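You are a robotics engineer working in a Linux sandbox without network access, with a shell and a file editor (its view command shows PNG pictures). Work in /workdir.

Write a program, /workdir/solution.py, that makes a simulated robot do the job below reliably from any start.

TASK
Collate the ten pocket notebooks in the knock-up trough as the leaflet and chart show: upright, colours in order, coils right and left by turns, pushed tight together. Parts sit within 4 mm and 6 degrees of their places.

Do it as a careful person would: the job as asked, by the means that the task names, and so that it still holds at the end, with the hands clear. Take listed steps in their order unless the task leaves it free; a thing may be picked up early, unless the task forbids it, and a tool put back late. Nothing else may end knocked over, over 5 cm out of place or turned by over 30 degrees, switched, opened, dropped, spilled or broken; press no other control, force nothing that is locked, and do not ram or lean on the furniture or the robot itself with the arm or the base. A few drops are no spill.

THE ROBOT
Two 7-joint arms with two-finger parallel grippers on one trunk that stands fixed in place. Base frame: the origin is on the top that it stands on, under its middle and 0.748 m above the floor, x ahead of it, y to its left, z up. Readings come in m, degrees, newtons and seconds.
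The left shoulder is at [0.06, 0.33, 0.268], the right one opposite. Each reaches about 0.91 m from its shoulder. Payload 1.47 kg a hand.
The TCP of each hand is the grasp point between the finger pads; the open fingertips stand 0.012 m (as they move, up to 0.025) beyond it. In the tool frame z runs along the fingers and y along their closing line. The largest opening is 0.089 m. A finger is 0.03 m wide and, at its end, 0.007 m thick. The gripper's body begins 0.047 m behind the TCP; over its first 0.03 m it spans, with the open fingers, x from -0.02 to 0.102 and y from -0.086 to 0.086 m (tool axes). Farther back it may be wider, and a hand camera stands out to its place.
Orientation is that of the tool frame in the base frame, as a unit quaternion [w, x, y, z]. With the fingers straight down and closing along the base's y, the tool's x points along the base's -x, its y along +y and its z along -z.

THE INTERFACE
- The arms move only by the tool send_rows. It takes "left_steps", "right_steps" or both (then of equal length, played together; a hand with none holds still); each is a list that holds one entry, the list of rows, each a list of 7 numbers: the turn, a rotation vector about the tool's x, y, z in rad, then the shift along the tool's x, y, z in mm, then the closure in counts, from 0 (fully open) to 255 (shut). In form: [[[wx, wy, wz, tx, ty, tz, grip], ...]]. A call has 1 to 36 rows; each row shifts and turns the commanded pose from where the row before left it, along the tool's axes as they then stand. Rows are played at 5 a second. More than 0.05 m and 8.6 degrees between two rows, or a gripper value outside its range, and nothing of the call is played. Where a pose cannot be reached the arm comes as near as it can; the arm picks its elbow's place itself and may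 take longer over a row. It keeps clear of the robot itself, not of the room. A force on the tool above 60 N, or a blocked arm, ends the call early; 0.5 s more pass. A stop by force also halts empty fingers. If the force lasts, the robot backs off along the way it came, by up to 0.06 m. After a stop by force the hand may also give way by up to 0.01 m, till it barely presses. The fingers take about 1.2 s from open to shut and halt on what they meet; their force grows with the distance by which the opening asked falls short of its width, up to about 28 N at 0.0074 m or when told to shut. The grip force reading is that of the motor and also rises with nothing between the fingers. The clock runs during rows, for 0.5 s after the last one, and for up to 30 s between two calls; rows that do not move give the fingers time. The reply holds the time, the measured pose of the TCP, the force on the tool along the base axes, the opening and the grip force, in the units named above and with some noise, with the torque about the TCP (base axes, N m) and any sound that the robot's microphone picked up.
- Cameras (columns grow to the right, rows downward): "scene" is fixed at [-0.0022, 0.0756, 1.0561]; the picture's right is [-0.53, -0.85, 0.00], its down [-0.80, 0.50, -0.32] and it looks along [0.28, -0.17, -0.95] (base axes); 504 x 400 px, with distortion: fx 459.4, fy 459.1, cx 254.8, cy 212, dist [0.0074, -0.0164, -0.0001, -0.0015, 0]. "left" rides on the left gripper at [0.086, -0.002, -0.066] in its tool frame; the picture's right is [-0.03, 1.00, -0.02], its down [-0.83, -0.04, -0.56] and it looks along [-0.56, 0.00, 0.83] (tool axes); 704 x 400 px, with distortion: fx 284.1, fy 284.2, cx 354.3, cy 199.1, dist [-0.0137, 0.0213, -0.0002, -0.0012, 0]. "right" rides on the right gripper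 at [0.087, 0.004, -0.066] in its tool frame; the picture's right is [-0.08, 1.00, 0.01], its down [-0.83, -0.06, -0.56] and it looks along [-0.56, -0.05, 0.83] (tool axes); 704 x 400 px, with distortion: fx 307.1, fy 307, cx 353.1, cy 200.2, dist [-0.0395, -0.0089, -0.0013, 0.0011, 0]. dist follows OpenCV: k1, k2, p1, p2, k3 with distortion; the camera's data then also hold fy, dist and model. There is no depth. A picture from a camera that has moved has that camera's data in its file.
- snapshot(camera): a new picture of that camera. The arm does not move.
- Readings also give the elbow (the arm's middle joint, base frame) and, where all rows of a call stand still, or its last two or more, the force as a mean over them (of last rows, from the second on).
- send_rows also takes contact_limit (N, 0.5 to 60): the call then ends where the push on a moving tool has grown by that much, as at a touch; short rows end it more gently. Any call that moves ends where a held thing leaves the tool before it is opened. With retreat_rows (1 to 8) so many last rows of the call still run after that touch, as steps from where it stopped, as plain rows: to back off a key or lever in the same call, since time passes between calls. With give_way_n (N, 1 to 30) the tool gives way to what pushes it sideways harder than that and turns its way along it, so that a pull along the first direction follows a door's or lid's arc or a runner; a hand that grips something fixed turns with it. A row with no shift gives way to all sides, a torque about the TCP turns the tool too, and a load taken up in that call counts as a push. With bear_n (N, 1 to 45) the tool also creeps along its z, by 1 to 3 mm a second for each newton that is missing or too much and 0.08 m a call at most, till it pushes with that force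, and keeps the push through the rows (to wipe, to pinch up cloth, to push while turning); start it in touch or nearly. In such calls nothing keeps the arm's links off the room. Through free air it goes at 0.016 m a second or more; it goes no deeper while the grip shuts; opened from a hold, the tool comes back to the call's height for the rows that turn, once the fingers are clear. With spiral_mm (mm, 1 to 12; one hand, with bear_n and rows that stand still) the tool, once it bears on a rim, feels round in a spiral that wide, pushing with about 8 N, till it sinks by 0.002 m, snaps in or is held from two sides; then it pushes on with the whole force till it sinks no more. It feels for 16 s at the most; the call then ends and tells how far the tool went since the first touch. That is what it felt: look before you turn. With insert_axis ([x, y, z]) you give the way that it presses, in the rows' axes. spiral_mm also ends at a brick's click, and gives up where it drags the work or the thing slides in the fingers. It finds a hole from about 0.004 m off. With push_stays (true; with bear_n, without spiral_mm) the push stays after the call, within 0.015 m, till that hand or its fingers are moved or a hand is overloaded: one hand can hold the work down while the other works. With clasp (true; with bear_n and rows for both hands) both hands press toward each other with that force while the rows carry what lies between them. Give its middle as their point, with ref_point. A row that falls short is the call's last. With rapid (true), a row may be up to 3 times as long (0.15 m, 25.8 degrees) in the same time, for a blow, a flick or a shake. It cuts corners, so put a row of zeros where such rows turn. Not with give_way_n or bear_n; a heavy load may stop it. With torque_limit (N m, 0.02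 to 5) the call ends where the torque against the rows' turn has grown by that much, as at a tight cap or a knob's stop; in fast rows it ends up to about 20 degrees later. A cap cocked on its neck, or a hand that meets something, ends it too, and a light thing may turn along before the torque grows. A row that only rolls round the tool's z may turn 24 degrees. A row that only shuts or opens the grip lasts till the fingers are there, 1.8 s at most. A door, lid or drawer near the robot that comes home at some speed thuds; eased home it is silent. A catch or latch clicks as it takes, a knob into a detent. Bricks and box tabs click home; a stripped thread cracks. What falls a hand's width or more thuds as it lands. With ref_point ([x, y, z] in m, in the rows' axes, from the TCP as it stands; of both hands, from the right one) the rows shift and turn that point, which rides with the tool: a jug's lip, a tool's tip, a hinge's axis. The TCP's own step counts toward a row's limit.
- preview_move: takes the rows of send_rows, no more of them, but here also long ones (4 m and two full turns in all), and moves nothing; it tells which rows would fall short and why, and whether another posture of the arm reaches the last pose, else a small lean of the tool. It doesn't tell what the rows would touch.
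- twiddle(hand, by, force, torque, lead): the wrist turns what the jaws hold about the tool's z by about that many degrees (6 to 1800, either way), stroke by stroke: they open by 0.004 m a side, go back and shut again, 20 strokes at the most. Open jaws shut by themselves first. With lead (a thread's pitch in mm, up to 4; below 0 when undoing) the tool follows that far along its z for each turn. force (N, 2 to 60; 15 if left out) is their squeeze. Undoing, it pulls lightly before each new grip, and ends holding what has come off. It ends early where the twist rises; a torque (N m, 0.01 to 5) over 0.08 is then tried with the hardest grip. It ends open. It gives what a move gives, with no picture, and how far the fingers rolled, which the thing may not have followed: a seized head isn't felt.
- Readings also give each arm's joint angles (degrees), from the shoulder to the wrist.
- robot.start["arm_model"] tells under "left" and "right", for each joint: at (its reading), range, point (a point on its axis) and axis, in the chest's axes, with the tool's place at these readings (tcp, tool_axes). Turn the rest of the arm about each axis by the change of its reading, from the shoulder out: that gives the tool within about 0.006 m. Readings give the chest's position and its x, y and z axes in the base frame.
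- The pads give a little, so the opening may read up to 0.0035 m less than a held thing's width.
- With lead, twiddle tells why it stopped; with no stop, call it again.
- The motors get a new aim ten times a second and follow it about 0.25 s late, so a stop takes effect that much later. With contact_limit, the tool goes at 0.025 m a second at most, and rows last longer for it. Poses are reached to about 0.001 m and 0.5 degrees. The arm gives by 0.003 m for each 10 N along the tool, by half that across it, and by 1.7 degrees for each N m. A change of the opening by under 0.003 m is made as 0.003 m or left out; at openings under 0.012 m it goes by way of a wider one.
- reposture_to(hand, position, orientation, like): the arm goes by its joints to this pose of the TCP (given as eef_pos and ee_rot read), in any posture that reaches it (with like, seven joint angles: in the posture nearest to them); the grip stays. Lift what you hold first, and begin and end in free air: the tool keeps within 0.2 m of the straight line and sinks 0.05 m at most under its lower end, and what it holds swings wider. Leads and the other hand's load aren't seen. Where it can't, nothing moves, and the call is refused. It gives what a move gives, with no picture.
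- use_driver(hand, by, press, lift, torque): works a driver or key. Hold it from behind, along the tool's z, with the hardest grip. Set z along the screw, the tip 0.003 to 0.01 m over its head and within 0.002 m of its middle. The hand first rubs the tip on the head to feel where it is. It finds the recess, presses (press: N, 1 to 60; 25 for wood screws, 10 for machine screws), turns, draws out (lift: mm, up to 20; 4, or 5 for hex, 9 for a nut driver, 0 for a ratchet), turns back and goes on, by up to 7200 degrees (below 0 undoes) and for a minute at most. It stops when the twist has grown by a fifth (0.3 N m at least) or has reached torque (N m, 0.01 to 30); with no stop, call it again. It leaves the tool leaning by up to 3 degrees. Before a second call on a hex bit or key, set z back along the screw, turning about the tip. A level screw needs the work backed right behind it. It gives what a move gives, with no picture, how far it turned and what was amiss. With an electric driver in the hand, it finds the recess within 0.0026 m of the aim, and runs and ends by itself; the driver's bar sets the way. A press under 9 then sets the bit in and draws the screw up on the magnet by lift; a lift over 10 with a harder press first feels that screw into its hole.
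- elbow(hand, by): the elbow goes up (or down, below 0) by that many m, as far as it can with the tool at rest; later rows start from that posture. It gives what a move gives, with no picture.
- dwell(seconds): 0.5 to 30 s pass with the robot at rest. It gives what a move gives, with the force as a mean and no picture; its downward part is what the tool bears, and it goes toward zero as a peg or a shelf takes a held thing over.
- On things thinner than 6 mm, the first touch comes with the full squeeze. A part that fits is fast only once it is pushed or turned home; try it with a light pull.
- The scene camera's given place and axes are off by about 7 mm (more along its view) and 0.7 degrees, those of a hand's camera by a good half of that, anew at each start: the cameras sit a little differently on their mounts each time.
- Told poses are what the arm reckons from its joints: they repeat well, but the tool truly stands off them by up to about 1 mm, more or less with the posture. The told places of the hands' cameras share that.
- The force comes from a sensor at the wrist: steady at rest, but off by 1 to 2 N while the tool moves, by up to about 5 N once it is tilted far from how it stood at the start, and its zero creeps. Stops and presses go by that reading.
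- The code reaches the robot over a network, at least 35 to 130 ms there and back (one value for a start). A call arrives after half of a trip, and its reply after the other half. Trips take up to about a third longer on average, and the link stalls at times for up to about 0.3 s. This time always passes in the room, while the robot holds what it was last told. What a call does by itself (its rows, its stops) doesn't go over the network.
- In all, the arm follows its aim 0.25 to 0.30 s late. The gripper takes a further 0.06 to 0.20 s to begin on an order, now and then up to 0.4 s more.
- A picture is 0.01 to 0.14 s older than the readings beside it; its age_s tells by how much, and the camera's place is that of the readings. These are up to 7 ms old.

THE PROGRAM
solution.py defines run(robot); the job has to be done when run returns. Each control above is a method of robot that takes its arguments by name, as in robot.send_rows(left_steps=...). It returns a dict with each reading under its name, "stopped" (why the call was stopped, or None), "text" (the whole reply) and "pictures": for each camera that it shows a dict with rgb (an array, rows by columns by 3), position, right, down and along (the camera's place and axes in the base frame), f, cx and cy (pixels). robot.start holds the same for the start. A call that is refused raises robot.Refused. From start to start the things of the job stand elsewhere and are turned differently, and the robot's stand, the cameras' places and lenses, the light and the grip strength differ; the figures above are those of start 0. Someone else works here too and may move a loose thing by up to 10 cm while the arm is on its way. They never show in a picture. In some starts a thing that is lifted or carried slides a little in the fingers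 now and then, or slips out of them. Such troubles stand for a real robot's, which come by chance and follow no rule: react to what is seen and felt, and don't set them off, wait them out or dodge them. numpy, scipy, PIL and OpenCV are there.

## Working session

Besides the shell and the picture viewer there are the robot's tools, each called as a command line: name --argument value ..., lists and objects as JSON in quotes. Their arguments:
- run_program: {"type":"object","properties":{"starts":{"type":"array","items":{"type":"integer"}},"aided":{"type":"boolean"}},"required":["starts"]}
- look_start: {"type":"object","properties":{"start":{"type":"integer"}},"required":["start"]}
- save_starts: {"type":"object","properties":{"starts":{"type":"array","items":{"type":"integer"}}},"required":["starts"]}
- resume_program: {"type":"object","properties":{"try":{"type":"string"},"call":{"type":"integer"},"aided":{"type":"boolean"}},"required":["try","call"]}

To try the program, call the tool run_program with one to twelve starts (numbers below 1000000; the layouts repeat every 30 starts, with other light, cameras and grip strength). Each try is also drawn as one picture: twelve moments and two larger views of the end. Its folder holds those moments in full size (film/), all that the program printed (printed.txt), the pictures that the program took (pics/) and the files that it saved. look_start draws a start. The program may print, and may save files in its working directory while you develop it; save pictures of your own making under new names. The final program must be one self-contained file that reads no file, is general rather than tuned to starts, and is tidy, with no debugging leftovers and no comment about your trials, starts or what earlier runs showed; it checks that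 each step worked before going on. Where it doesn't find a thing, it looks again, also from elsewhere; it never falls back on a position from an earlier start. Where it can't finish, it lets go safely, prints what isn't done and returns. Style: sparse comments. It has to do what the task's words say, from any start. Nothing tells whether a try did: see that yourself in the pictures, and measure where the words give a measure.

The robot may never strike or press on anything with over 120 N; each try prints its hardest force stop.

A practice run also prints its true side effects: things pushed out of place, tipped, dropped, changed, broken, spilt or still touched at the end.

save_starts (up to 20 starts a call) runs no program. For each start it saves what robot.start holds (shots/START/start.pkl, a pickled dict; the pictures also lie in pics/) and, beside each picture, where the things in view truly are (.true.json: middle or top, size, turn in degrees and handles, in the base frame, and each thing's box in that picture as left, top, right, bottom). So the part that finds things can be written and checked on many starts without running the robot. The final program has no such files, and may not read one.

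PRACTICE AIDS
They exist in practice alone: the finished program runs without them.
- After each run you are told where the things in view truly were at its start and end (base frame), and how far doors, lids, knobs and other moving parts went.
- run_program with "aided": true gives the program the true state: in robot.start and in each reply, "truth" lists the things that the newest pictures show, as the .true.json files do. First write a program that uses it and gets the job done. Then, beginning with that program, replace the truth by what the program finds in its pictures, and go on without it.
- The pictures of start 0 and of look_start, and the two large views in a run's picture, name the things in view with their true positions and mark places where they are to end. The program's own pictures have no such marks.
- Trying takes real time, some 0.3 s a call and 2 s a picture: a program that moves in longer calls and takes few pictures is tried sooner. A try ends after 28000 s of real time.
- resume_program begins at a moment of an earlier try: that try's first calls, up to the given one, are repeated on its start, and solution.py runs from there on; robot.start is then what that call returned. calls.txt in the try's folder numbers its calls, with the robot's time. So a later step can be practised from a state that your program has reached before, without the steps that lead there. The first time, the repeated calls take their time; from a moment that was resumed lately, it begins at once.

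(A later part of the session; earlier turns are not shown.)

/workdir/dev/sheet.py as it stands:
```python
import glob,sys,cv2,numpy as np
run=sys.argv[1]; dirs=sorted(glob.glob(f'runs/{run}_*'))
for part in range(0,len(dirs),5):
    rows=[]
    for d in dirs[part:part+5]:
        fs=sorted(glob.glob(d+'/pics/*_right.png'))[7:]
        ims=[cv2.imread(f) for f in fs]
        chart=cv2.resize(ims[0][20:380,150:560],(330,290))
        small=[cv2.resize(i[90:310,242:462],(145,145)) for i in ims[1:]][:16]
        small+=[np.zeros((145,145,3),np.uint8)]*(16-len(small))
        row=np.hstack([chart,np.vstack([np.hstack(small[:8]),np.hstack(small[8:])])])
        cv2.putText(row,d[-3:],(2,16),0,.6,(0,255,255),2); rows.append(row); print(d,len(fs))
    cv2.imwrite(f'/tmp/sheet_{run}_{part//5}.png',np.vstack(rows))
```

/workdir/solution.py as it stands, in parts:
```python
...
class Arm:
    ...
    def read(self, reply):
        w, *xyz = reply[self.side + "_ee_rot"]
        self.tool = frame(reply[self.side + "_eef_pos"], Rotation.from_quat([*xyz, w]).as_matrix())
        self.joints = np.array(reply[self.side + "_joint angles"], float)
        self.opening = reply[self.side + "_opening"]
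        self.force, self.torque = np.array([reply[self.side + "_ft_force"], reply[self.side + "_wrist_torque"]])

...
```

run_program --starts '[212,213,214,215,216,217,218,219,220,221,222,223]'

```text
start 212: the program ran to its end; ended at 419 s after 227 calls; force stops 0; side effects: none; picture: runs/046_start212/film.png
truly, at the start (base frame, m): pocket notebook middle [0.35, 0.139, 0.062], turned -97.0 degrees; pocket notebook middle [0.388, 0.135, 0.062], turned -97.0 degrees; pocket notebook middle [0.426, 0.13, 0.062], turned -97.0 degrees; pocket notebook middle [0.275, 0.148, 0.062], turned -97.0 degrees; pocket notebook middle [0.226, -0.249, 0.062], turned -97.0 degrees; pocket notebook middle [0.264, -0.253, 0.062], turned -97.0 degrees; pocket notebook middle [0.301, -0.258, 0.062], turned -97.0 degrees; pocket notebook middle [0.339, -0.262, 0.062], turned -97.0 degrees; pocket notebook middle [0.313, 0.144, 0.062], turned -97.0 degrees; pocket notebook middle [0.377, -0.267, 0.062], turned -97.0 degrees; collating chart middle [0.564, -0.315, 0.204], turned -97.0 degrees; leaflet middle [0.615, 0.099, 0.203], turned -95.0 degrees
truly, at the end (base frame, m): pocket notebook middle [0.369, -0.066, 0.073], turned 83.0 degrees; pocket notebook middle [0.362, -0.065, 0.076], turned -97.0 degrees; pocket notebook middle [0.355, -0.063, 0.078], turned 83.0 degrees; pocket notebook middle [0.348, -0.062, 0.081], turned -97.0 degrees; pocket notebook middle [0.341, -0.062, 0.083], turned 83.0 degrees; pocket notebook middle [0.334, -0.059, 0.086], turned -97.0 degrees; pocket notebook middle [0.327, -0.06, 0.089], turned 83.0 degrees; pocket notebook middle [0.32, -0.057, 0.091], turned -97.0 degrees; pocket notebook middle [0.312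, -0.057, 0.094], turned 83.0 degrees; pocket notebook middle [0.305, -0.055, 0.096], turned -97.0 degrees

start 213: the program ran to its end; ended at 381 s after 218 calls; force stops 0; side effects: none; picture: runs/046_start213/film.png
truly, at the start (base frame, m): pocket notebook middle [0.349, 0.13, 0.071], turned -93.0 degrees; pocket notebook middle [0.39, 0.127, 0.071], turned -93.0 degrees; pocket notebook middle [0.432, 0.125, 0.071], turned -93.0 degrees; pocket notebook middle [0.266, 0.134, 0.071], turned -93.0 degrees; pocket notebook middle [0.243, -0.265, 0.071], turned -93.0 degrees; pocket notebook middle [0.284, -0.267, 0.071], turned -93.0 degrees; pocket notebook middle [0.325, -0.27, 0.071], turned -93.0 degrees; pocket notebook middle [0.367, -0.272, 0.071], turned -93.0 degrees; pocket notebook middle [0.308, 0.132, 0.071], turned -93.0 degrees; pocket notebook middle [0.408, -0.275, 0.071], turned -93.0 degrees; collating chart middle [0.591, -0.31, 0.205], turned -93.0 degrees; leaflet middle [0.615, 0.109, 0.209], turned -93.0 degrees
truly, at the end (base frame, m): pocket notebook middle [0.385, -0.074, 0.083], turned 87.0 degrees; pocket notebook middle [0.377, -0.073, 0.086], turned -93.0 degrees; pocket notebook middle [0.369, -0.073, 0.089], turned 87.0 degrees; pocket notebook middle [0.361, -0.072, 0.092], turned -93.0 degrees; pocket notebook middle [0.354, -0.071, 0.095], turned 87.0 degrees; pocket notebook middle [0.346, -0.07, 0.098], turned -93.0 degrees; pocket notebook middle [0.338, -0.071, 0.1], turned 87.0 degrees; pocket notebook middle [0.33, -0.07, 0.103], turned -93.0 degrees; pocket notebook middle [0.322, -0.069, 0.106], turned 87.0 degrees; pocket notebook middle [0.315, -0.069, 0.109], turned -93.0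 degrees

start 214: the program ran to its end; ended at 414 s after 234 calls; force stops 0; side effects: none; picture: runs/046_start214/film.png
truly, at the start (base frame, m): pocket notebook middle [0.208, 0.153, 0.071], turned -77.0 degrees; pocket notebook middle [0.247, 0.162, 0.071], turned -77.0 degrees; pocket notebook middle [0.285, 0.171, 0.071], turned -77.0 degrees; pocket notebook middle [0.13, 0.135, 0.071], turned -77.0 degrees; pocket notebook middle [0.219, -0.255, 0.071], turned -77.0 degrees; pocket notebook middle [0.258, -0.246, 0.071], turned -77.0 degrees; pocket notebook middle [0.297, -0.237, 0.071], turned -77.0 degrees; pocket notebook middle [0.336, -0.228, 0.071], turned -77.0 degrees; pocket notebook middle [0.169, 0.144, 0.071], turned -77.0 degrees; pocket notebook middle [0.375, -0.219, 0.071], turned -77.0 degrees; collating chart middle [0.563, -0.202, 0.211], turned -77.0 degrees; leaflet middle [0.467, 0.209, 0.2], turned -78.0 degrees
truly, at the end (base frame, m): pocket notebook middle [0.297, -0.032, 0.083], turned 103.0 degrees; pocket notebook middle [0.29, -0.034, 0.086], turned -77.0 degrees; pocket notebook middle [0.283, -0.036, 0.088], turned 103.0 degrees; pocket notebook middle [0.275, -0.037, 0.091], turned -77.0 degrees; pocket notebook middle [0.268, -0.038, 0.094], turned 103.0 degrees; pocket notebook middle [0.261, -0.041, 0.097], turned -77.0 degrees; pocket notebook middle [0.253, -0.042, 0.099], turned 103.0 degrees; pocket notebook middle [0.246, -0.045, 0.102], turned -77.0 degrees; pocket notebook middle [0.239, -0.046, 0.105], turned 103.0 degrees; pocket notebook middle [0.231, -0.046, 0.108], turned -77.0 degrees

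start 215: the program ran to its end; ended at 384 s after 215 calls; force stops 0; side effects: none; picture: runs/046_start215/film.png
truly, at the start (base frame, m): pocket notebook middle [0.354, 0.229, 0.068], turned -103.0 degrees; pocket notebook middle [0.392, 0.221, 0.068], turned -103.0 degrees; pocket notebook middle [0.43, 0.212, 0.068], turned -103.0 degrees; pocket notebook middle [0.277, 0.247, 0.068], turned -103.0 degrees; pocket notebook middle [0.188, -0.143, 0.068], turned -103.0 degrees; pocket notebook middle [0.226, -0.152, 0.068], turned -103.0 degrees; pocket notebook middle [0.265, -0.161, 0.068], turned -103.0 degrees; pocket notebook middle [0.303, -0.169, 0.068], turned -103.0 degrees; pocket notebook middle [0.315, 0.238, 0.068], turned -103.0 degrees; pocket notebook middle [0.342, -0.178, 0.068], turned -103.0 degrees; collating chart middle [0.523, -0.245, 0.208], turned -103.0 degrees; leaflet middle [0.616, 0.165, 0.204], turned -103.0 degrees
truly, at the end (base frame, m): pocket notebook middle [0.356, 0.024, 0.079], turned 77.0 degrees; pocket notebook middle [0.349, 0.025, 0.082], turned -103.0 degrees; pocket notebook middle [0.341, 0.026, 0.085], turned 77.0 degrees; pocket notebook middle [0.334, 0.029, 0.087], turned -103.0 degrees; pocket notebook middle [0.327, 0.029, 0.09], turned 77.0 degrees; pocket notebook middle [0.32, 0.031, 0.093], turned -103.0 degrees; pocket notebook middle [0.312, 0.033, 0.095], turned 77.0 degrees; pocket notebook middle [0.305, 0.034, 0.098], turned -103.0 degrees; pocket notebook middle [0.298, 0.036, 0.101], turned 77.0 degrees; pocket notebook middle [0.29, 0.037, 0.104], turned -103.0 degrees

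start 216: the program ran to its end; ended at 409 s after 222 calls; force stops 0; side effects: none; picture: runs/046_start216/film.png
truly, at the start (base frame, m): pocket notebook middle [0.334, 0.151, 0.064], turned -98.0 degrees; pocket notebook middle [0.374, 0.145, 0.064], turned -98.0 degrees; pocket notebook middle [0.415, 0.139, 0.064], turned -98.0 degrees; pocket notebook middle [0.253, 0.162, 0.064], turned -98.0 degrees; pocket notebook middle [0.197, -0.234, 0.064], turned -98.0 degrees; pocket notebook middle [0.238, -0.24, 0.064], turned -98.0 degrees; pocket notebook middle [0.278, -0.245, 0.064], turned -98.0 degrees; pocket notebook middle [0.319, -0.251, 0.064], turned -98.0 degrees; pocket notebook middle [0.293, 0.156, 0.064], turned -98.0 degrees; pocket notebook middle [0.36, -0.257, 0.064], turned -98.0 degrees; collating chart middle [0.539, -0.307, 0.204], turned -98.0 degrees; leaflet middle [0.6, 0.1, 0.192], turned -101.0 degrees
truly, at the end (base frame, m): pocket notebook middle [0.353, -0.054, 0.076], turned 82.0 degrees; pocket notebook middle [0.345, -0.053, 0.079], turned -98.0 degrees; pocket notebook middle [0.337, -0.053, 0.082], turned 82.0 degrees; pocket notebook middle [0.33, -0.052, 0.085], turned -98.0 degrees; pocket notebook middle [0.322, -0.049, 0.088], turned 82.0 degrees; pocket notebook middle [0.315, -0.048, 0.09], turned -98.0 degrees; pocket notebook middle [0.307, -0.048, 0.093], turned 82.0 degrees; pocket notebook middle [0.299, -0.045, 0.096], turned -98.0 degrees; pocket notebook middle [0.291, -0.046, 0.099], turned 82.0 degrees; pocket notebook middle [0.284, -0.044, 0.102], turned -98.0 degrees

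start 217: the program ran to its end; ended at 387 s after 215 calls; force stops 0; side effects: none; picture: runs/046_start217/film.png
truly, at the start (base frame, m): pocket notebook middle [0.23, 0.181, 0.071], turned -76.0 degrees; pocket notebook middle [0.269, 0.191, 0.071], turned -76.0 degrees; pocket notebook middle [0.307, 0.201, 0.071], turned -76.0 degrees; pocket notebook middle [0.154, 0.162, 0.071], turned -76.0 degrees; pocket notebook middle [0.254, -0.226, 0.071], turned -76.0 degrees; pocket notebook middle [0.292, -0.216, 0.071], turned -76.0 degrees; pocket notebook middle [0.33, -0.206, 0.071], turned -76.0 degrees; pocket notebook middle [0.368, -0.196, 0.071], turned -76.0 degrees; pocket notebook middle [0.192, 0.171, 0.071], turned -76.0 degrees; pocket notebook middle [0.407, -0.186, 0.071], turned -76.0 degrees; collating chart middle [0.595, -0.155, 0.198], turned -76.0 degrees; leaflet middle [0.493, 0.244, 0.213], turned -76.0 degrees
truly, at the end (base frame, m): pocket notebook middle [0.327, -0.002, 0.082], turned 104.0 degrees; pocket notebook middle [0.319, -0.002, 0.085], turned -76.0 degrees; pocket notebook middle [0.312, -0.004, 0.088], turned 104.0 degrees; pocket notebook middle [0.305, -0.006, 0.09], turned -76.0 degrees; pocket notebook middle [0.298, -0.009, 0.093], turned 104.0 degrees; pocket notebook middle [0.29, -0.008, 0.096], turned -76.0 degrees; pocket notebook middle [0.283, -0.011, 0.099], turned 104.0 degrees; pocket notebook middle [0.276, -0.014, 0.101], turned -76.0 degrees; pocket notebook middle [0.269, -0.017, 0.104], turned 104.0 degrees; pocket notebook middle [0.262, -0.018, 0.107], turned -76.0 degrees

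start 218: the program ran to its end; ended at 428 s after 230 calls; force stops 0; side effects: none; picture: runs/046_start218/film.png
truly, at the start (base frame, m): pocket notebook middle [0.317, 0.049, 0.065], turned -94.0 degrees; pocket notebook middle [0.358, 0.046, 0.065], turned -94.0 degrees; pocket notebook middle [0.399, 0.043, 0.065], turned -94.0 degrees; pocket notebook middle [0.235, 0.054, 0.065], turned -94.0 degrees; pocket notebook middle [0.21, -0.345, 0.065], turned -94.0 degrees; pocket notebook middle [0.251, -0.348, 0.065], turned -94.0 degrees; pocket notebook middle [0.292, -0.351, 0.065], turned -94.0 degrees; pocket notebook middle [0.332, -0.353, 0.065], turned -94.0 degrees; pocket notebook middle [0.276, 0.051, 0.065], turned -94.0 degrees; pocket notebook middle [0.373, -0.356, 0.065], turned -94.0 degrees; leaflet middle [0.583, 0.027, 0.202], turned -94.0 degrees; collating chart middle [0.567, -0.384, 0.193], turned -94.0 degrees
truly, at the end (base frame, m): pocket notebook middle [0.351, -0.153, 0.077], turned 86.0 degrees; pocket notebook middle [0.343, -0.154, 0.079], turned -94.0 degrees; pocket notebook middle [0.335, -0.152, 0.082], turned 86.0 degrees; pocket notebook middle [0.328, -0.152, 0.085], turned -94.0 degrees; pocket notebook middle [0.32, -0.151, 0.088], turned 86.0 degrees; pocket notebook middle [0.312, -0.15, 0.091], turned -94.0 degrees; pocket notebook middle [0.305, -0.151, 0.093], turned 86.0 degrees; pocket notebook middle [0.297, -0.149, 0.096], turned -94.0 degrees; pocket notebook middle [0.289, -0.149, 0.099], turned 86.0 degrees; pocket notebook middle [0.281, -0.149, 0.102], turned -94.0 degrees

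start 219: the program ran to its end; ended at 429 s after 232 calls; force stops 0; side effects: none; picture: runs/046_start219/film.png
truly, at the start (base frame, m): pocket notebook middle [0.224, 0.204, 0.075], turned -78.0 degrees; pocket notebook middle [0.266, 0.213, 0.075], turned -78.0 degrees; pocket notebook middle [0.307, 0.222, 0.075], turned -78.0 degrees; pocket notebook middle [0.141, 0.185, 0.075], turned -78.0 degrees; pocket notebook middle [0.227, -0.205, 0.075], turned -78.0 degrees; pocket notebook middle [0.269, -0.196, 0.075], turned -78.0 degrees; pocket notebook middle [0.31, -0.187, 0.075], turned -78.0 degrees; pocket notebook middle [0.352, -0.178, 0.075], turned -78.0 degrees; pocket notebook middle [0.182, 0.194, 0.075], turned -78.0 degrees; pocket notebook middle [0.394, -0.169, 0.075], turned -78.0 degrees; leaflet middle [0.489, 0.257, 0.214], turned -78.0 degrees; collating chart middle [0.58, -0.153, 0.212], turned -78.0 degrees
truly, at the end (base frame, m): pocket notebook middle [0.318, 0.021, 0.087], turned 102.0 degrees; pocket notebook middle [0.31, 0.018, 0.09], turned -78.0 degrees; pocket notebook middle [0.303, 0.016, 0.093], turned 102.0 degrees; pocket notebook middle [0.295, 0.013, 0.096], turned -78.0 degrees; pocket notebook middle [0.286, 0.014, 0.099], turned 102.0 degrees; pocket notebook middle [0.279, 0.011, 0.102], turned -78.0 degrees; pocket notebook middle [0.271, 0.009, 0.105], turned 102.0 degrees; pocket notebook middle [0.263, 0.009, 0.108], turned -78.0 degrees; pocket notebook middle [0.256, 0.004, 0.11], turned 102.0 degrees; pocket notebook middle [0.247, 0.004, 0.113], turned -78.0 degrees

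start 220: the program ran to its end; ended at 378 s after 217 calls; force stops 0; side effects: none; picture: runs/046_start220/film.png
truly, at the start (base frame, m): pocket notebook middle [0.294, 0.183, 0.071], turned -98.0 degrees; pocket notebook middle [0.334, 0.177, 0.071], turned -98.0 degrees; pocket notebook middle [0.373, 0.172, 0.071], turned -98.0 degrees; pocket notebook middle [0.215, 0.195, 0.071], turned -98.0 degrees; pocket notebook middle [0.157, -0.201, 0.071], turned -98.0 degrees; pocket notebook middle [0.197, -0.207, 0.071], turned -98.0 degrees; pocket notebook middle [0.236, -0.213, 0.071], turned -98.0 degrees; pocket notebook middle [0.276, -0.218, 0.071], turned -98.0 degrees; pocket notebook middle [0.254, 0.189, 0.071], turned -98.0 degrees; pocket notebook middle [0.316, -0.224, 0.071], turned -98.0 degrees; collating chart middle [0.5, -0.276, 0.217], turned -98.0 degrees; leaflet middle [0.561, 0.139, 0.198], turned -98.0 degrees
truly, at the end (base frame, m): pocket notebook middle [0.314, -0.022, 0.083], turned 82.0 degrees; pocket notebook middle [0.306, -0.02, 0.086], turned -98.0 degrees; pocket notebook middle [0.299, -0.02, 0.089], turned 82.0 degrees; pocket notebook middle [0.291, -0.019, 0.091], turned -98.0 degrees; pocket notebook middle [0.284, -0.017, 0.094], turned 82.0 degrees; pocket notebook middle [0.276, -0.017, 0.097], turned -98.0 degrees; pocket notebook middle [0.269, -0.016, 0.1], turned 82.0 degrees; pocket notebook middle [0.262, -0.013, 0.102], turned -98.0 degrees; pocket notebook middle [0.254, -0.014, 0.105], turned 82.0 degrees; pocket notebook middle [0.246, -0.012, 0.108], turned -98.0 degrees

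start 221: the program ran to its end; ended at 394 s after 221 calls; force stops 0; side effects: none; picture: runs/046_start221/film.png
truly, at the start (base frame, m): pocket notebook middle [0.331, 0.177, 0.064], turned -80.0 degrees; pocket notebook middle [0.368, 0.184, 0.064], turned -80.0 degrees; pocket notebook middle [0.404, 0.19, 0.064], turned -80.0 degrees; pocket notebook middle [0.257, 0.164, 0.064], turned -80.0 degrees; pocket notebook middle [0.325, -0.23, 0.064], turned -80.0 degrees; pocket notebook middle [0.362, -0.223, 0.064], turned -80.0 degrees; pocket notebook middle [0.399, -0.217, 0.064], turned -80.0 degrees; pocket notebook middle [0.436, -0.21, 0.064], turned -80.0 degrees; pocket notebook middle [0.294, 0.171, 0.064], turned -80.0 degrees; pocket notebook middle [0.473, -0.204, 0.064], turned -80.0 degrees; leaflet middle [0.599, 0.207, 0.199], turned -82.0 degrees; collating chart middle [0.663, -0.18, 0.195], turned -80.0 degrees
truly, at the end (base frame, m): pocket notebook middle [0.407, -0.014, 0.076], turned 100.0 degrees; pocket notebook middle [0.4, -0.015, 0.078], turned -80.0 degrees; pocket notebook middle [0.393, -0.015, 0.081], turned 100.0 degrees; pocket notebook middle [0.386, -0.016, 0.083], turned -80.0 degrees; pocket notebook middle [0.379, -0.018, 0.086], turned 100.0 degrees; pocket notebook middle [0.372, -0.02, 0.088], turned -80.0 degrees; pocket notebook middle [0.365, -0.021, 0.091], turned 100.0 degrees; pocket notebook middle [0.358, -0.02, 0.093], turned -80.0 degrees; pocket notebook middle [0.351, -0.024, 0.096], turned 100.0 degrees; pocket notebook middle [0.344, -0.024, 0.099], turned -80.0 degrees

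start 222: the program ran to its end; ended at 416 s after 227 calls; force stops 0; side effects: none; picture: runs/046_start222/film.png
truly, at the start (base frame, m): pocket notebook middle [0.296, 0.076, 0.069], turned -96.0 degrees; pocket notebook middle [0.335, 0.072, 0.069], turned -96.0 degrees; pocket notebook middle [0.375, 0.068, 0.069], turned -96.0 degrees; pocket notebook middle [0.217, 0.084, 0.069], turned -96.0 degrees; pocket notebook middle [0.178, -0.314, 0.069], turned -96.0 degrees; pocket notebook middle [0.217, -0.318, 0.069], turned -96.0 degrees; pocket notebook middle [0.257, -0.322, 0.069], turned -96.0 degrees; pocket notebook middle [0.296, -0.326, 0.069], turned -96.0 degrees; pocket notebook middle [0.256, 0.08, 0.069], turned -96.0 degrees; pocket notebook middle [0.336, -0.33, 0.069], turned -96.0 degrees; collating chart middle [0.523, -0.373, 0.202], turned -96.0 degrees; leaflet middle [0.564, 0.045, 0.216], turned -96.0 degrees
truly, at the end (base frame, m): pocket notebook middle [0.325, -0.128, 0.081], turned 84.0 degrees; pocket notebook middle [0.317, -0.127, 0.084], turned -96.0 degrees; pocket notebook middle [0.31, -0.127, 0.086], turned 84.0 degrees; pocket notebook middle [0.302, -0.126, 0.089], turned -96.0 degrees; pocket notebook middle [0.295, -0.124, 0.092], turned 84.0 degrees; pocket notebook middle [0.287, -0.126, 0.094], turned -96.0 degrees; pocket notebook middle [0.28, -0.124, 0.097], turned 84.0 degrees; pocket notebook middle [0.272, -0.123, 0.1], turned -96.0 degrees; pocket notebook middle [0.265, -0.123, 0.103], turned 84.0 degrees; pocket notebook middle [0.258, -0.12, 0.105], turned -96.0 degrees

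start 223: the program ran to its end; ended at 430 s after 227 calls; force stops 0; side effects: none; picture: runs/046_start223/film.png
truly, at the start (base frame, m): pocket notebook middle [0.323, 0.181, 0.076], turned -97.0 degrees; pocket notebook middle [0.366, 0.175, 0.076], turned -97.0 degrees; pocket notebook middle [0.409, 0.17, 0.076], turned -97.0 degrees; pocket notebook middle [0.237, 0.192, 0.076], turned -97.0 degrees; pocket notebook middle [0.186, -0.205, 0.076], turned -97.0 degrees; pocket notebook middle [0.229, -0.21, 0.076], turned -97.0 degrees; pocket notebook middle [0.272, -0.216, 0.076], turned -97.0 degrees; pocket notebook middle [0.315, -0.222, 0.076], turned -97.0 degrees; pocket notebook middle [0.28, 0.186, 0.076], turned -97.0 degrees; pocket notebook middle [0.358, -0.227, 0.076], turned -97.0 degrees; collating chart middle [0.539, -0.281, 0.21], turned -98.0 degrees; leaflet middle [0.591, 0.141, 0.214], turned -97.0 degrees
truly, at the end (base frame, m): pocket notebook middle [0.35, -0.023, 0.089], turned 83.0 degrees; pocket notebook middle [0.342, -0.024, 0.092], turned -97.0 degrees; pocket notebook middle [0.334, -0.024, 0.095], turned 83.0 degrees; pocket notebook middle [0.326, -0.023, 0.098], turned -97.0 degrees; pocket notebook middle [0.318, -0.021, 0.1], turned 83.0 degrees; pocket notebook middle [0.31, -0.02, 0.103], turned -97.0 degrees; pocket notebook middle [0.301, -0.02, 0.106], turned 83.0 degrees; pocket notebook middle [0.293, -0.019, 0.109], turned -97.0 degrees; pocket notebook middle [0.285, -0.016, 0.112], turned 83.0 degrees; pocket notebook middle [0.277, -0.015, 0.115], turned -97.0 degrees
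```

```bash
cd /workdir; md5sum solution.py final_v4.py; for d in runs/046_*; do echo "$d: $(cat $d/printed.txt | tr '\n' '|')"; done; cat dev/verify.py | cut -c1-260; python3 dev/sheet.py 046; ls /tmp/sheet_046*; ls runs/046_start212
```

```text
16635a2a6618485fc8017173080d1efb  solution.py
16635a2a6618485fc8017173080d1efb  final_v4.py
runs/046_start212: 
runs/046_start213: 
runs/046_start214: 
runs/046_start215: 
runs/046_start216: 
runs/046_start217: 
runs/046_start218: 
runs/046_start219: 
runs/046_start220: 
runs/046_start221: 
runs/046_start222: 
runs/046_start223: 
import numpy as np
# true middles (mm) as told: start list, end list, end turns, jig turn
D={
200:("225 213 70;267 222 70;308 231 70;142 195 70;228 -196 70;269 -187 70;311 -178 70;353 -168 70;183 204 70;394 -159 70","316 27 82;308 26 85;300 26 88;292 23 91;284 21 94;276 20 97;269 17 99;261 15 102;253 14 105;245 13 108"),
201:("284 188 60;321 197 60;358 206 60;210 169 60;307 -219 60;344 -210 60;381 -201 60;418 -191 60;247 178 60;455 -182 60","375 3 71;368 3 73;361 0 76;354 -2 79;347 -3 81;340 -4 84;333 -6 86;326 -8 89;319 -10 92;312 -11 94"),
202:("326 225 65;364 219 65;401 214 65;250 237 65;190 -159 65;227 -164 65;265 -170 65;303 -176 65;288 231 65;340 -182 65","339 20 76;332 22 78;324 22 81;317 24 84;310 24 86;303 27 89;296 27 91;289 27 94;282 29 97;275 30 99"),
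203:("365 170 78;407 162 78;449 154 78;280 186 78;203 -206 78;246 -214 78;288 -223 78;331 -231 78;322 178 78;373 -239 78","378 -37 90;371 -34 93;362 -34 96;354 -32 99;346 -30 102;338 -30 105;331 -26 108;323 -25 111;314 -25 114;306 -22 117"),
204:("298 194 70;340 193 70;381 191 70;215 197 70;203 -203 70;244 -205 70;286 -206 70;327 -207 70;257 195 70;369 -209 70","343 -9 82;335 -7 85;327 -7 88;319 -7 91;311 -5 94;303 -7 96;296 -6 99;288 -6 102;280 -6 105;272 -5 108"),
205:("144 161 69;176 184 69;208 208 69;80 113 69;317 -209 69;349 -185 69;381 -162 69;414 -138 69;112 137 69;446 -114 69","300 25 81;294 22 83;288 17 86;282 12 89;275 9 91;270 4 94;263 0 97;257 -4 100;251 -10 102;244 -13 105"),
206:("213 192 68;253 202 68;293 212 68;132 173 68;225 -216 68;266 -206 68;306 -197 68;347 -187 68;172 183 68;387 -177 68","306 9 81;298 7 83;290 6 86;283 2 89;276 0 92;268 -1 95;260 -1 98;252 -4 101;245 -6 103;237 -6 106"),
207:("340 85 67;379 85 67;417 85 67;263 84 67;264 -316 67;303 -316 67;341 -315 67;380 -315 67;302 84 67;418 -315 67","384 -116 79;377 -114 81;370 -114 84;363 -116 87;355 -115 89;348 -117 92;341 -114 94;334 -116 97;326 -115 100;319 -115 102"),
208:("367 230 61;404 221 61;441 212 61;293 248 61;197 -140 61;234 -149 61;271 -158 61;308 -167 61;330 239 61;345 -177 61","362 26 72;355 28 74;347 28 77;341 32 80;333 31 82;327 35 85;320 36 88;313 39 90;305 38 93;298 40 95"),
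209:("389 173 73;430 164 73;470 155 73;307 192 73;219 -198 73;260 -208 73;301 -217 73;341 -226 73;348 183 73;382 -235 73","395 -33 85;387 -32 88;379 -29 90;372 -26 93;364 -27 96;356 -25 99;349 -22 102;341 -21 105;333 -20 108;326 -16 110"),
210:("308 80 66;348 76 66;389 71 66;227 90 66;181 -308 66;222 -312 66;262 -317 66;303 -322 66;267 85 66;344 -326 66","332 -122 77;324 -122 80;316 -122 83;309 -121 86;301 -119 89;293 -120 91;286 -119 94;278 -117 97;270 -117 100;263 -115 103"),
211:("378 217 61;415 212 61;452 208 61;304 225 61;260 -173 61;297 -177 61;334 -181 61;372 -185 61;341 221 61;409 -189 61","399 13 72;392 13 74;385 13 77;378 15 79;371 15 82;364 17 84;357 17 87;350 19 89;343 19 92;336 19 95"),
}
P=lambda s:np.array([list(map(float,p.split())) for p in s.split(';')])
c,s_=np.cos(np.radians(20)),np.sin(np.radians(20))
for k,(a,b) in D.items():
    a,b=P(a),P(b); L,R=a[[3,8,0,1,2]],a[[4,5,6,7,9]]
    y=L.mean(0)-R.mean(0); y/=np.linalg.norm(y); x=np.cross(y,[0,0,1])
    sc=np.polyfit(np.r_[range(5),range(5)],np.r_[(L-L.mean(0))@x,(R-R.mean(0))@x],1)[0]/40
    o=a.mean(0)-[0,0,62*sc]
    q=np.c_[(b-o)@x-29.5*sc,(b-o)@y,(b-o)[:,2]-13.3*sc]
    t=np.c_[q[:,0]*c-q[:,2]*s_,q[:,1],q[:,0]*s_+q[:,2]*c]
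    e=t-np.c_[-(np.arange(10)+.5)*8*sc,np.zeros(10),np.full(10,62*sc)]
    print(k,'scale %.3f'%sc,'worst per axis',np.abs(e).max(0).round(1),'worst mm',np.linalg.norm(e,axis=1).max().round(1))
runs/046_start212 15
runs/046_start213 12
runs/046_start214 12
runs/046_start215 12
runs/046_start216 15
runs/046_start217 12
runs/046_start218 12
runs/046_start219 18
runs/046_start220 12
runs/046_start221 12
runs/046_start222 12
runs/046_start223 18
/tmp/sheet_046_0.png
/tmp/sheet_046_1.png
/tmp/sheet_046_2.png
calls.txt
film
film.png
pics
printed.txt
solution.py
```

```bash
cd /workdir; python3 - <<'E'
s=open('dev/verify.py').read()
a=s.index('D={'); b=s.index('}\nP=')
D='''D={
212:("350 139 62;388 135 62;426 130 62;275 148 62;226 -249 62;264 -253 62;301 -258 62;339 -262 62;313 144 62;377 -267 62","369 -66 73;362 -65 76;355 -63 78;348 -62 81;341 -62 83;334 -59 86;327 -60 89;320 -57 91;312 -57 94;305 -55 96"),
213:("349 130 71;390 127 71;432 125 71;266 134 71;243 -265 71;284 -267 71;325 -270 71;367 -272 71;308 132 71;408 -275 71","385 -74 83;377 -73 86;369 -73 89;361 -72 92;354 -71 95;346 -70 98;338 -71 100;330 -70 103;322 -69 106;315 -69 109"),
214:("208 153 71;247 162 71;285 171 71;130 135 71;219 -255 71;258 -246 71;297 -237 71;336 -228 71;169 144 71;375 -219 71","297 -32 83;290 -34 86;283 -36 88;275 -37 91;268 -38 94;261 -41 97;253 -42 99;246 -45 102;239 -46 105;231 -46 108"),
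215:("354 229 68;392 221 68;430 212 68;277 247 68;188 -143 68;226 -152 68;265 -161 68;303 -169 68;315 238 68;342 -178 68","356 24 79;349 25 82;341 26 85;334 29 87;327 29 90;320 31 93;312 33 95;305 34 98;298 36 101;290 37 104"),
216:("334 151 64;374 145 64;415 139 64;253 162 64;197 -234 64;238 -240 64;278 -245 64;319 -251 64;293 156 64;360 -257 64","353 -54 76;345 -53 79;337 -53 82;330 -52 85;322 -49 88;315 -48 90;307 -48 93;299 -45 96;291 -46 99;284 -44 102"),
217:("230 181 71;269 191 71;307 201 71;154 162 71;254 -226 71;292 -216 71;330 -206 71;368 -196 71;192 171 71;407 -186 71","327 -2 82;319 -2 85;312 -4 88;305 -6 90;298 -9 93;290 -8 96;283 -11 99;276 -14 101;269 -17 104;262 -18 107"),
218:("317 49 65;358 46 65;399 43 65;235 54 65;210 -345 65;251 -348 65;292 -351 65;332 -353 65;276 51 65;373 -356 65","351 -153 77;343 -154 79;335 -152 82;328 -152 85;320 -151 88;312 -150 91;305 -151 93;297 -149 96;289 -149 99;281 -149 102"),
219:("224 204 75;266 213 75;307 222 75;141 185 75;227 -205 75;269 -196 75;310 -187 75;352 -178 75;182 194 75;394 -169 75","318 21 87;310 18 90;303 16 93;295 13 96;286 14 99;279 11 102;271 9 105;263 9 108;256 4 110;247 4 113"),
220:("294 183 71;334 177 71;373 172 71;215 195 71;157 -201 71;197 -207 71;236 -213 71;276 -218 71;254 189 71;316 -224 71","314 -22 83;306 -20 86;299 -20 89;291 -19 91;284 -17 94;276 -17 97;269 -16 100;262 -13 102;254 -14 105;246 -12 108"),
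221:("331 177 64;368 184 64;404 190 64;257 164 64;325 -230 64;362 -223 64;399 -217 64;436 -210 64;294 171 64;473 -204 64","407 -14 76;400 -15 78;393 -15 81;386 -16 83;379 -18 86;372 -20 88;365 -21 91;358 -20 93;351 -24 96;344 -24 99"),
222:("296 76 69;335 72 69;375 68 69;217 84 69;178 -314 69;217 -318 69;257 -322 69;296 -326 69;256 80 69;336 -330 69","325 -128 81;317 -127 84;310 -127 86;302 -126 89;295 -124 92;287 -126 94;280 -124 97;272 -123 100;265 -123 103;258 -120 105"),
223:("323 181 76;366 175 76;409 170 76;237 192 76;186 -205 76;229 -210 76;272 -216 76;315 -222 76;280 186 76;358 -227 76","350 -23 89;342 -24 92;334 -24 95;326 -23 98;318 -21 100;310 -20 103;301 -20 106;293 -19 109;285 -16 112;277 -15 115"),
'''
open('dev/verify46.py','w').write(s[:a]+D+s[b:])
E
python3 dev/verify46.py; cmp runs/046_start212/solution.py solution.py && echo same
```

```text
212 scale 0.949 worst per axis [1.8 1.7 0.8] worst mm 2.4
213 scale 1.035 worst per axis [1.8 1.1 1.1] worst mm 1.9
214 scale 0.998 worst per axis [1.5 1.5 1.1] worst mm 2.2
215 scale 0.984 worst per axis [1.8 1.7 1.4] worst mm 2.4
216 scale 1.025 worst per axis [2.  1.4 1.1] worst mm 2.4
217 scale 0.988 worst per axis [1.3 1.8 1.3] worst mm 2.3
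218 scale 1.023 worst per axis [2.3 1.5 0.5] worst mm 2.6
219 scale 1.066 worst per axis [2.3 1.8 1.6] worst mm 2.8
220 scale 1.002 worst per axis [1.8 1.2 2.2] worst mm 2.8
221 scale 0.937 worst per axis [2.4 1.8 1.1] worst mm 3.0
222 scale 0.993 worst per axis [1.9 1.9 2. ] worst mm 2.6
223 scale 1.084 worst per axis [2.3 2.  2. ] worst mm 3.3
same
```

View /tmp/sheet_046_0.png

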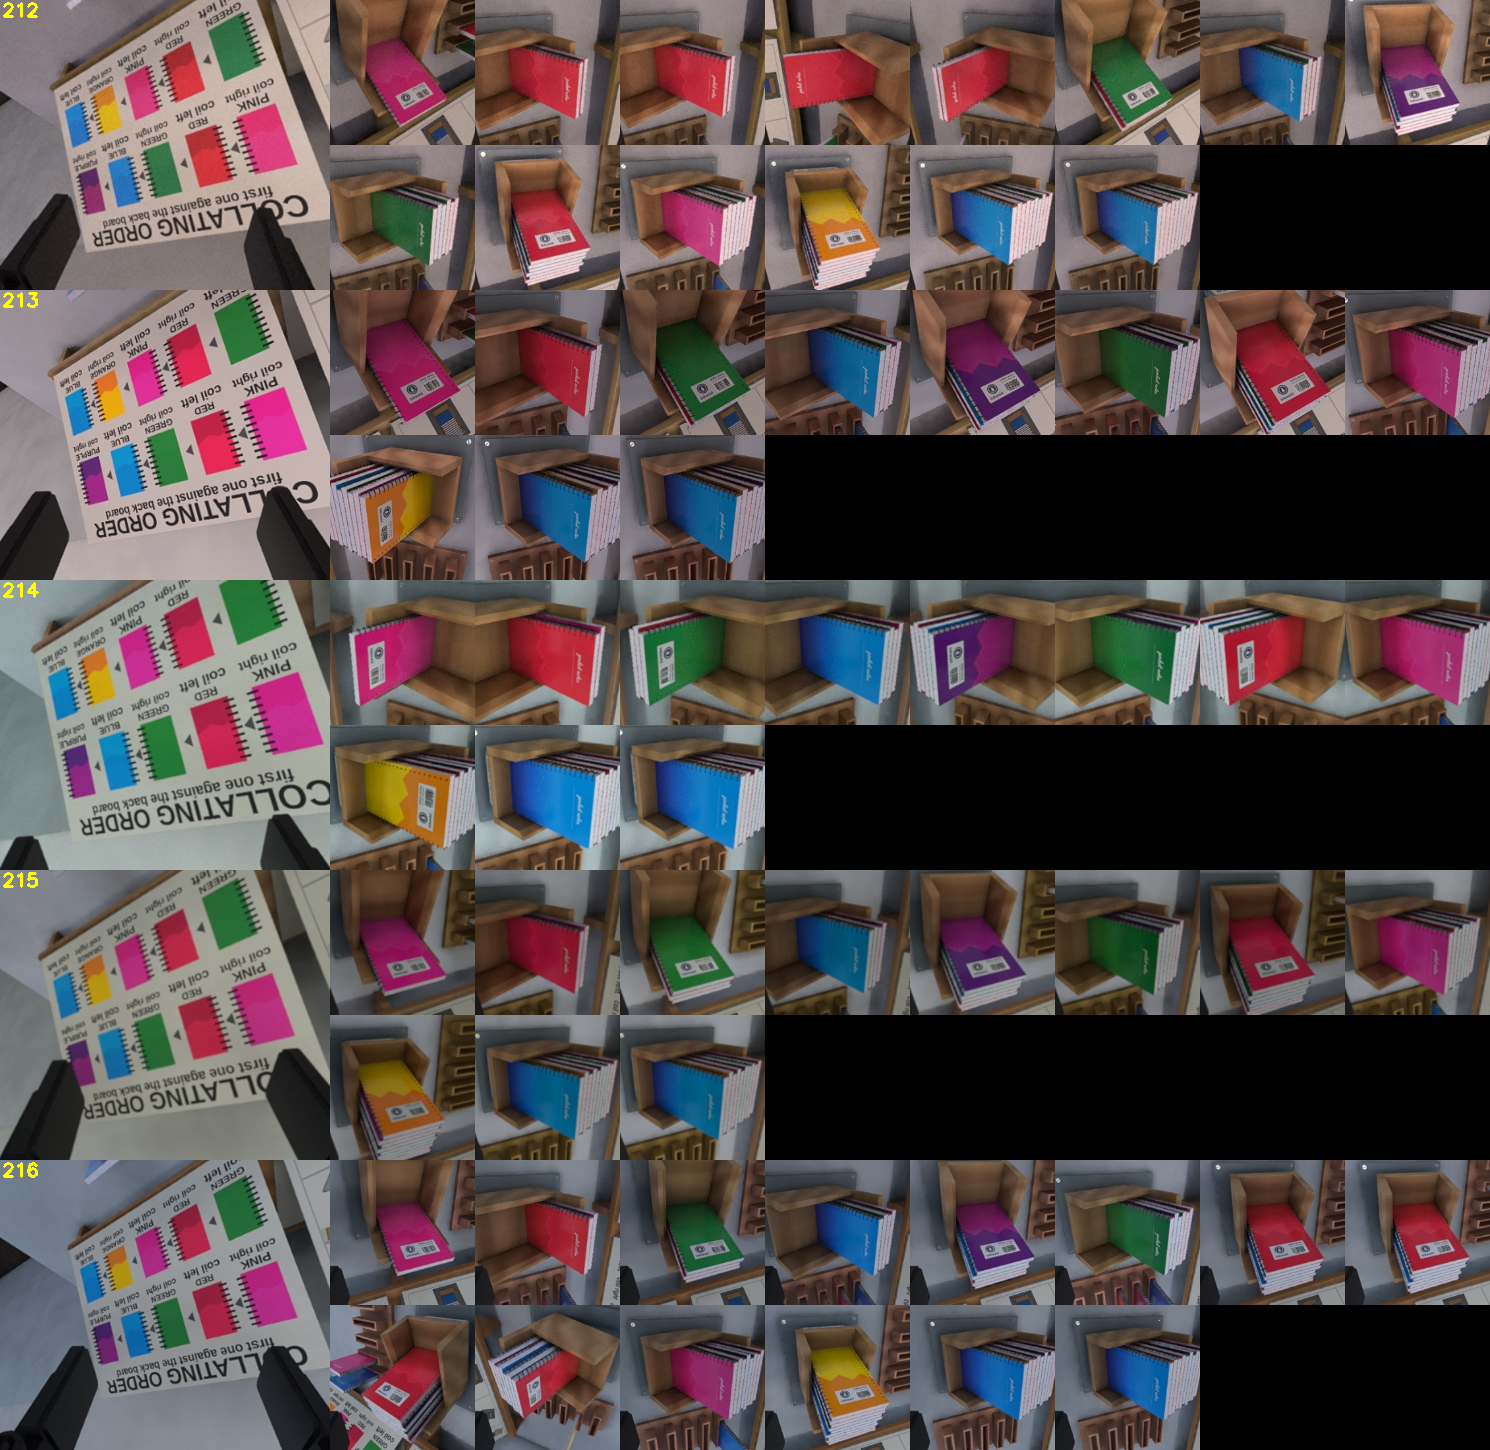

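View /tmp/sheet_046_1.png

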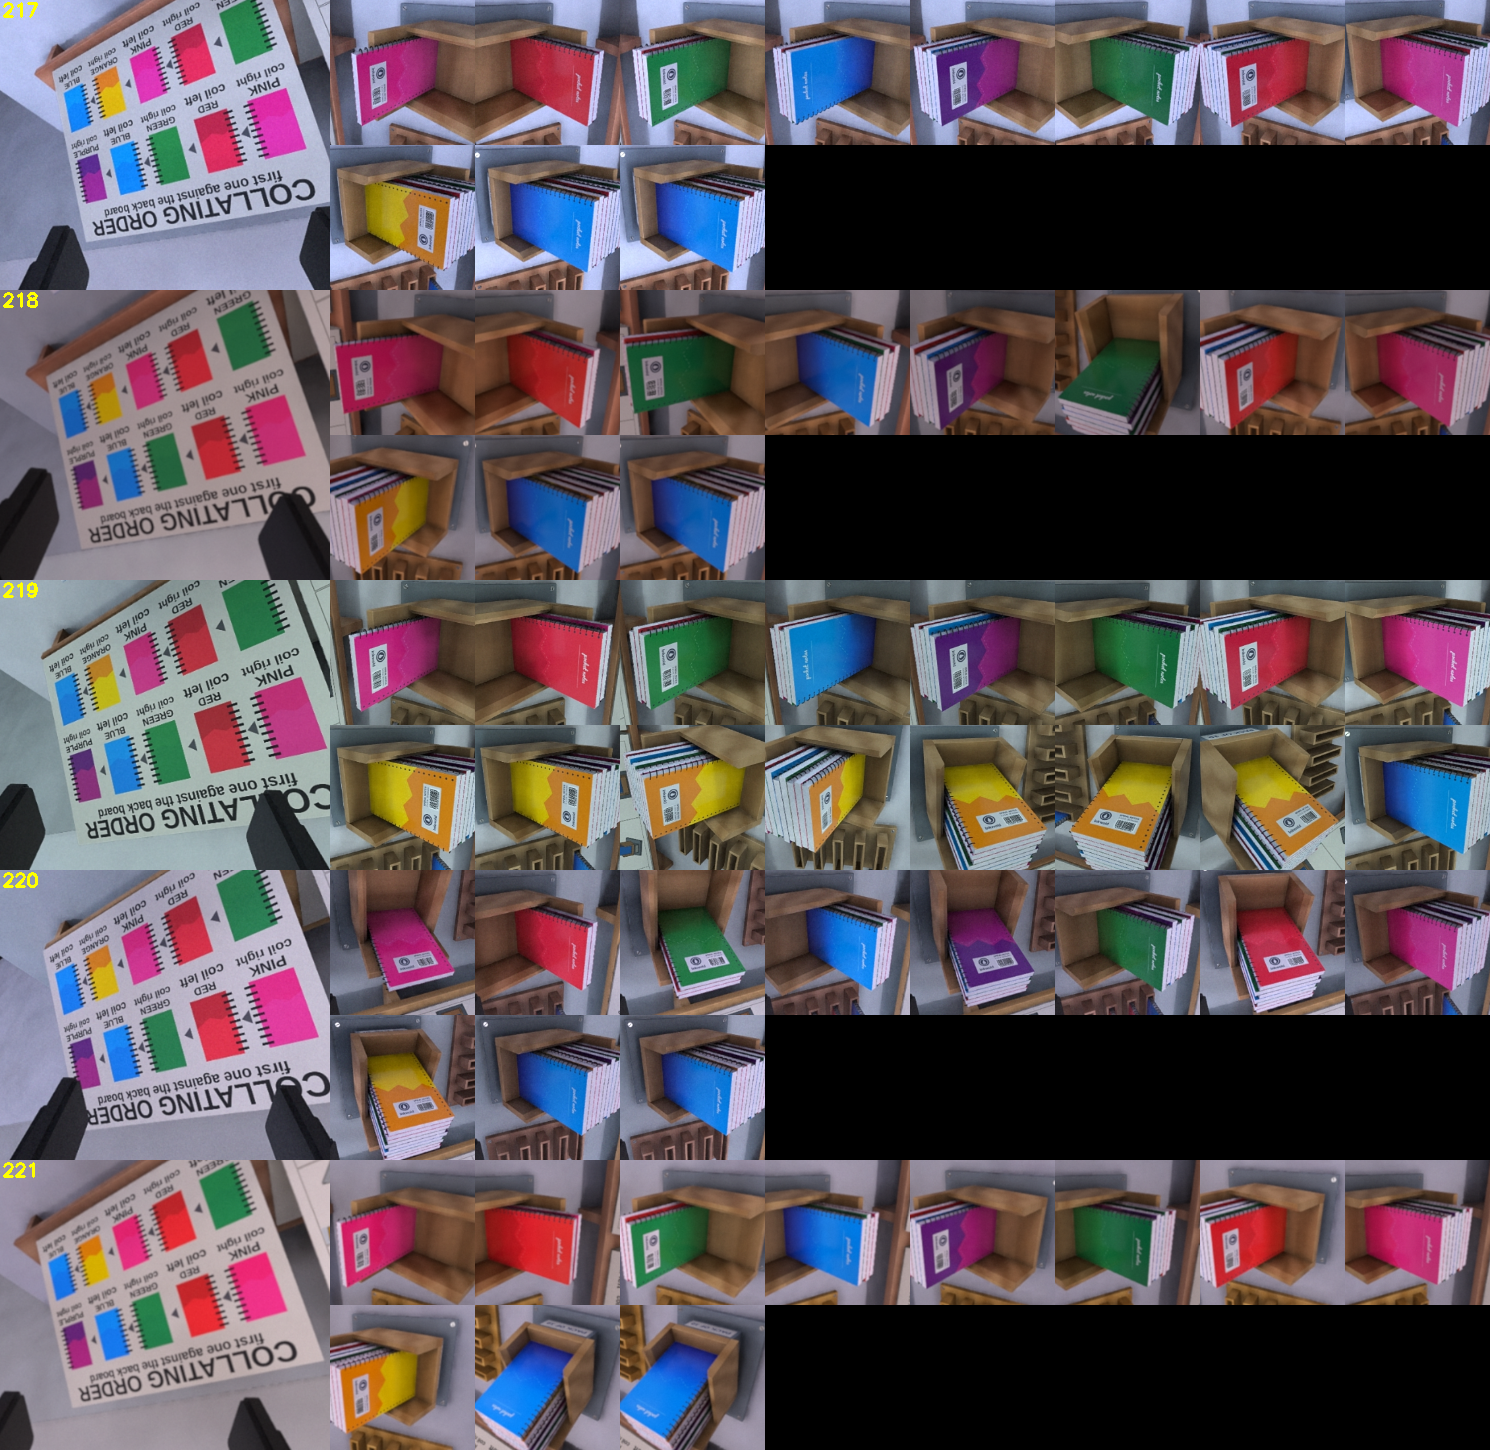

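View /tmp/sheet_046_2.png

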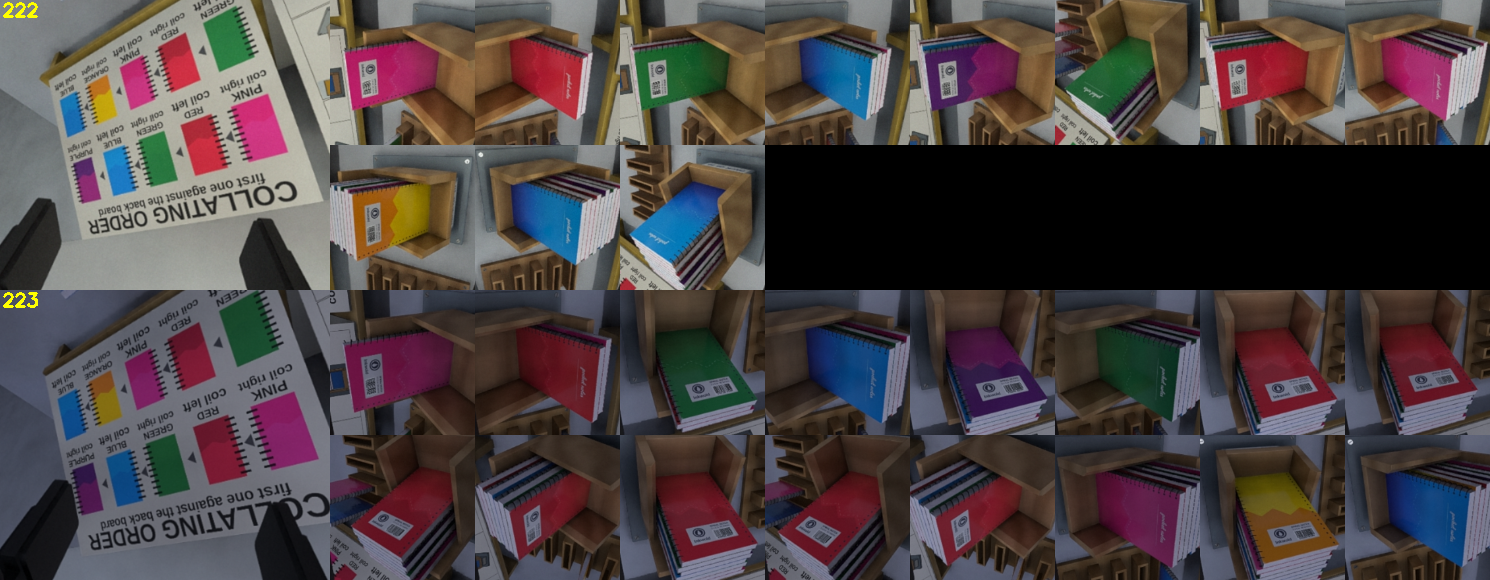

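```bash
cd /workdir; (cat dev/verify46.py; echo "    if k in (219,220,221,223): print(e.T.round(1))") | python3 -; grep -il "thud" runs/046_*/calls.txt; head -c 900 runs/046_start223/calls.txt
```

```text
212 scale 0.949 worst per axis [1.8 1.7 0.8] worst mm 2.4
213 scale 1.035 worst per axis [1.8 1.1 1.1] worst mm 1.9
214 scale 0.998 worst per axis [1.5 1.5 1.1] worst mm 2.2
215 scale 0.984 worst per axis [1.8 1.7 1.4] worst mm 2.4
216 scale 1.025 worst per axis [2.  1.4 1.1] worst mm 2.4
217 scale 0.988 worst per axis [1.3 1.8 1.3] worst mm 2.3
218 scale 1.023 worst per axis [2.3 1.5 0.5] worst mm 2.6
219 scale 1.066 worst per axis [2.3 1.8 1.6] worst mm 2.8
[[ 2.   1.6  2.3  1.8  1.3  1.7  1.5  1.7  2.1  1.3]
 [ 1.4  0.2 -0.2 -1.4  1.5  0.1 -0.1  1.6 -1.8  0.2]
 [ 1.1  1.   1.4  1.3  1.2  1.4  1.4  1.6  0.8  0.6]]
220 scale 1.002 worst per axis [1.8 1.2 2.2] worst mm 2.8
[[ 1.8  1.1  1.6  1.3  1.5  1.1  1.4  1.8  1.5  0.8]
 [-0.2  0.6 -0.4 -0.5  0.4 -0.7 -0.7  1.2 -0.9 -0.1]
 [ 1.8  1.8  2.2  1.4  1.7  1.8  2.2  1.6  1.8  1.8]]
221 scale 0.937 worst per axis [2.4 1.8 1.1] worst mm 3.0
[[-2.  -1.8 -1.9 -1.7 -2.  -2.  -2.2 -1.7 -2.4 -2.4]
 [-1.5 -1.3 -0.1  0.1 -0.6 -1.4 -1.2  1.  -1.8 -0.6]
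 [ 1.1  0.6  1.1  0.5  0.9  0.3  0.7  0.3  0.5  0.9]]
222 scale 0.993 worst per axis [1.9 1.9 2. ] worst mm 2.6
223 scale 1.084 worst per axis [2.3 2.  2. ] worst mm 3.3
[[ 1.4  1.7  1.9  1.9  2.2  2.3  1.6  1.6  1.5  1.5]
 [ 1.3 -0.7 -1.7 -1.7 -0.8 -0.8 -1.9 -2.  -0.  -0. ]
 [ 1.7  1.9  2.   2.   1.1  1.2  0.9  1.   1.   1. ]]
1 0.8 s send_rows
2 4.4 s reposture_to
3 5.7 s reposture_to
4 5.8 s snapshot
5 8.5 s reposture_to
6 8.6 s snapshot
7 11.2 s reposture_to
8 11.3 s snapshot
9 13.2 s reposture_to
10 13.3 s snapshot
11 16.7 s reposture_to
12 16.8 s snapshot
13 18.8 s reposture_to
14 18.9 s snapshot
15 26.4 s reposture_to
16 26.5 s snapshot
17 28.6 s send_rows
18 31.2 s reposture_to
19 31.3 s preview_move
20 32.2 s send_rows
21 34.7 s send_rows
22 36.1 s send_rows
23 38.8 s send_rows
24 40.0 s send_rows
25 44.3 s reposture_to
26 44.4 s preview_move
27 45.9 s send_rows
28 49.7 s send_rows
29 51.0 s send_rows
30 52.0 s send_rows
31 53.9 s send_rows
32 54.9 s send_rows
33 61.5 s reposture_to
34 63.6 s send_rows
35 63.7 s snapshot
36 65.9 s send_rows
37 69.5 s reposture_to
38 69.6 s preview_move
39 70.5 s send_rows
40 73.0 s send_rows
41 74.4 s send_rows
42 77.1 s send_rows
43 78.4 s send_rows
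44 80.4 s repostur
```

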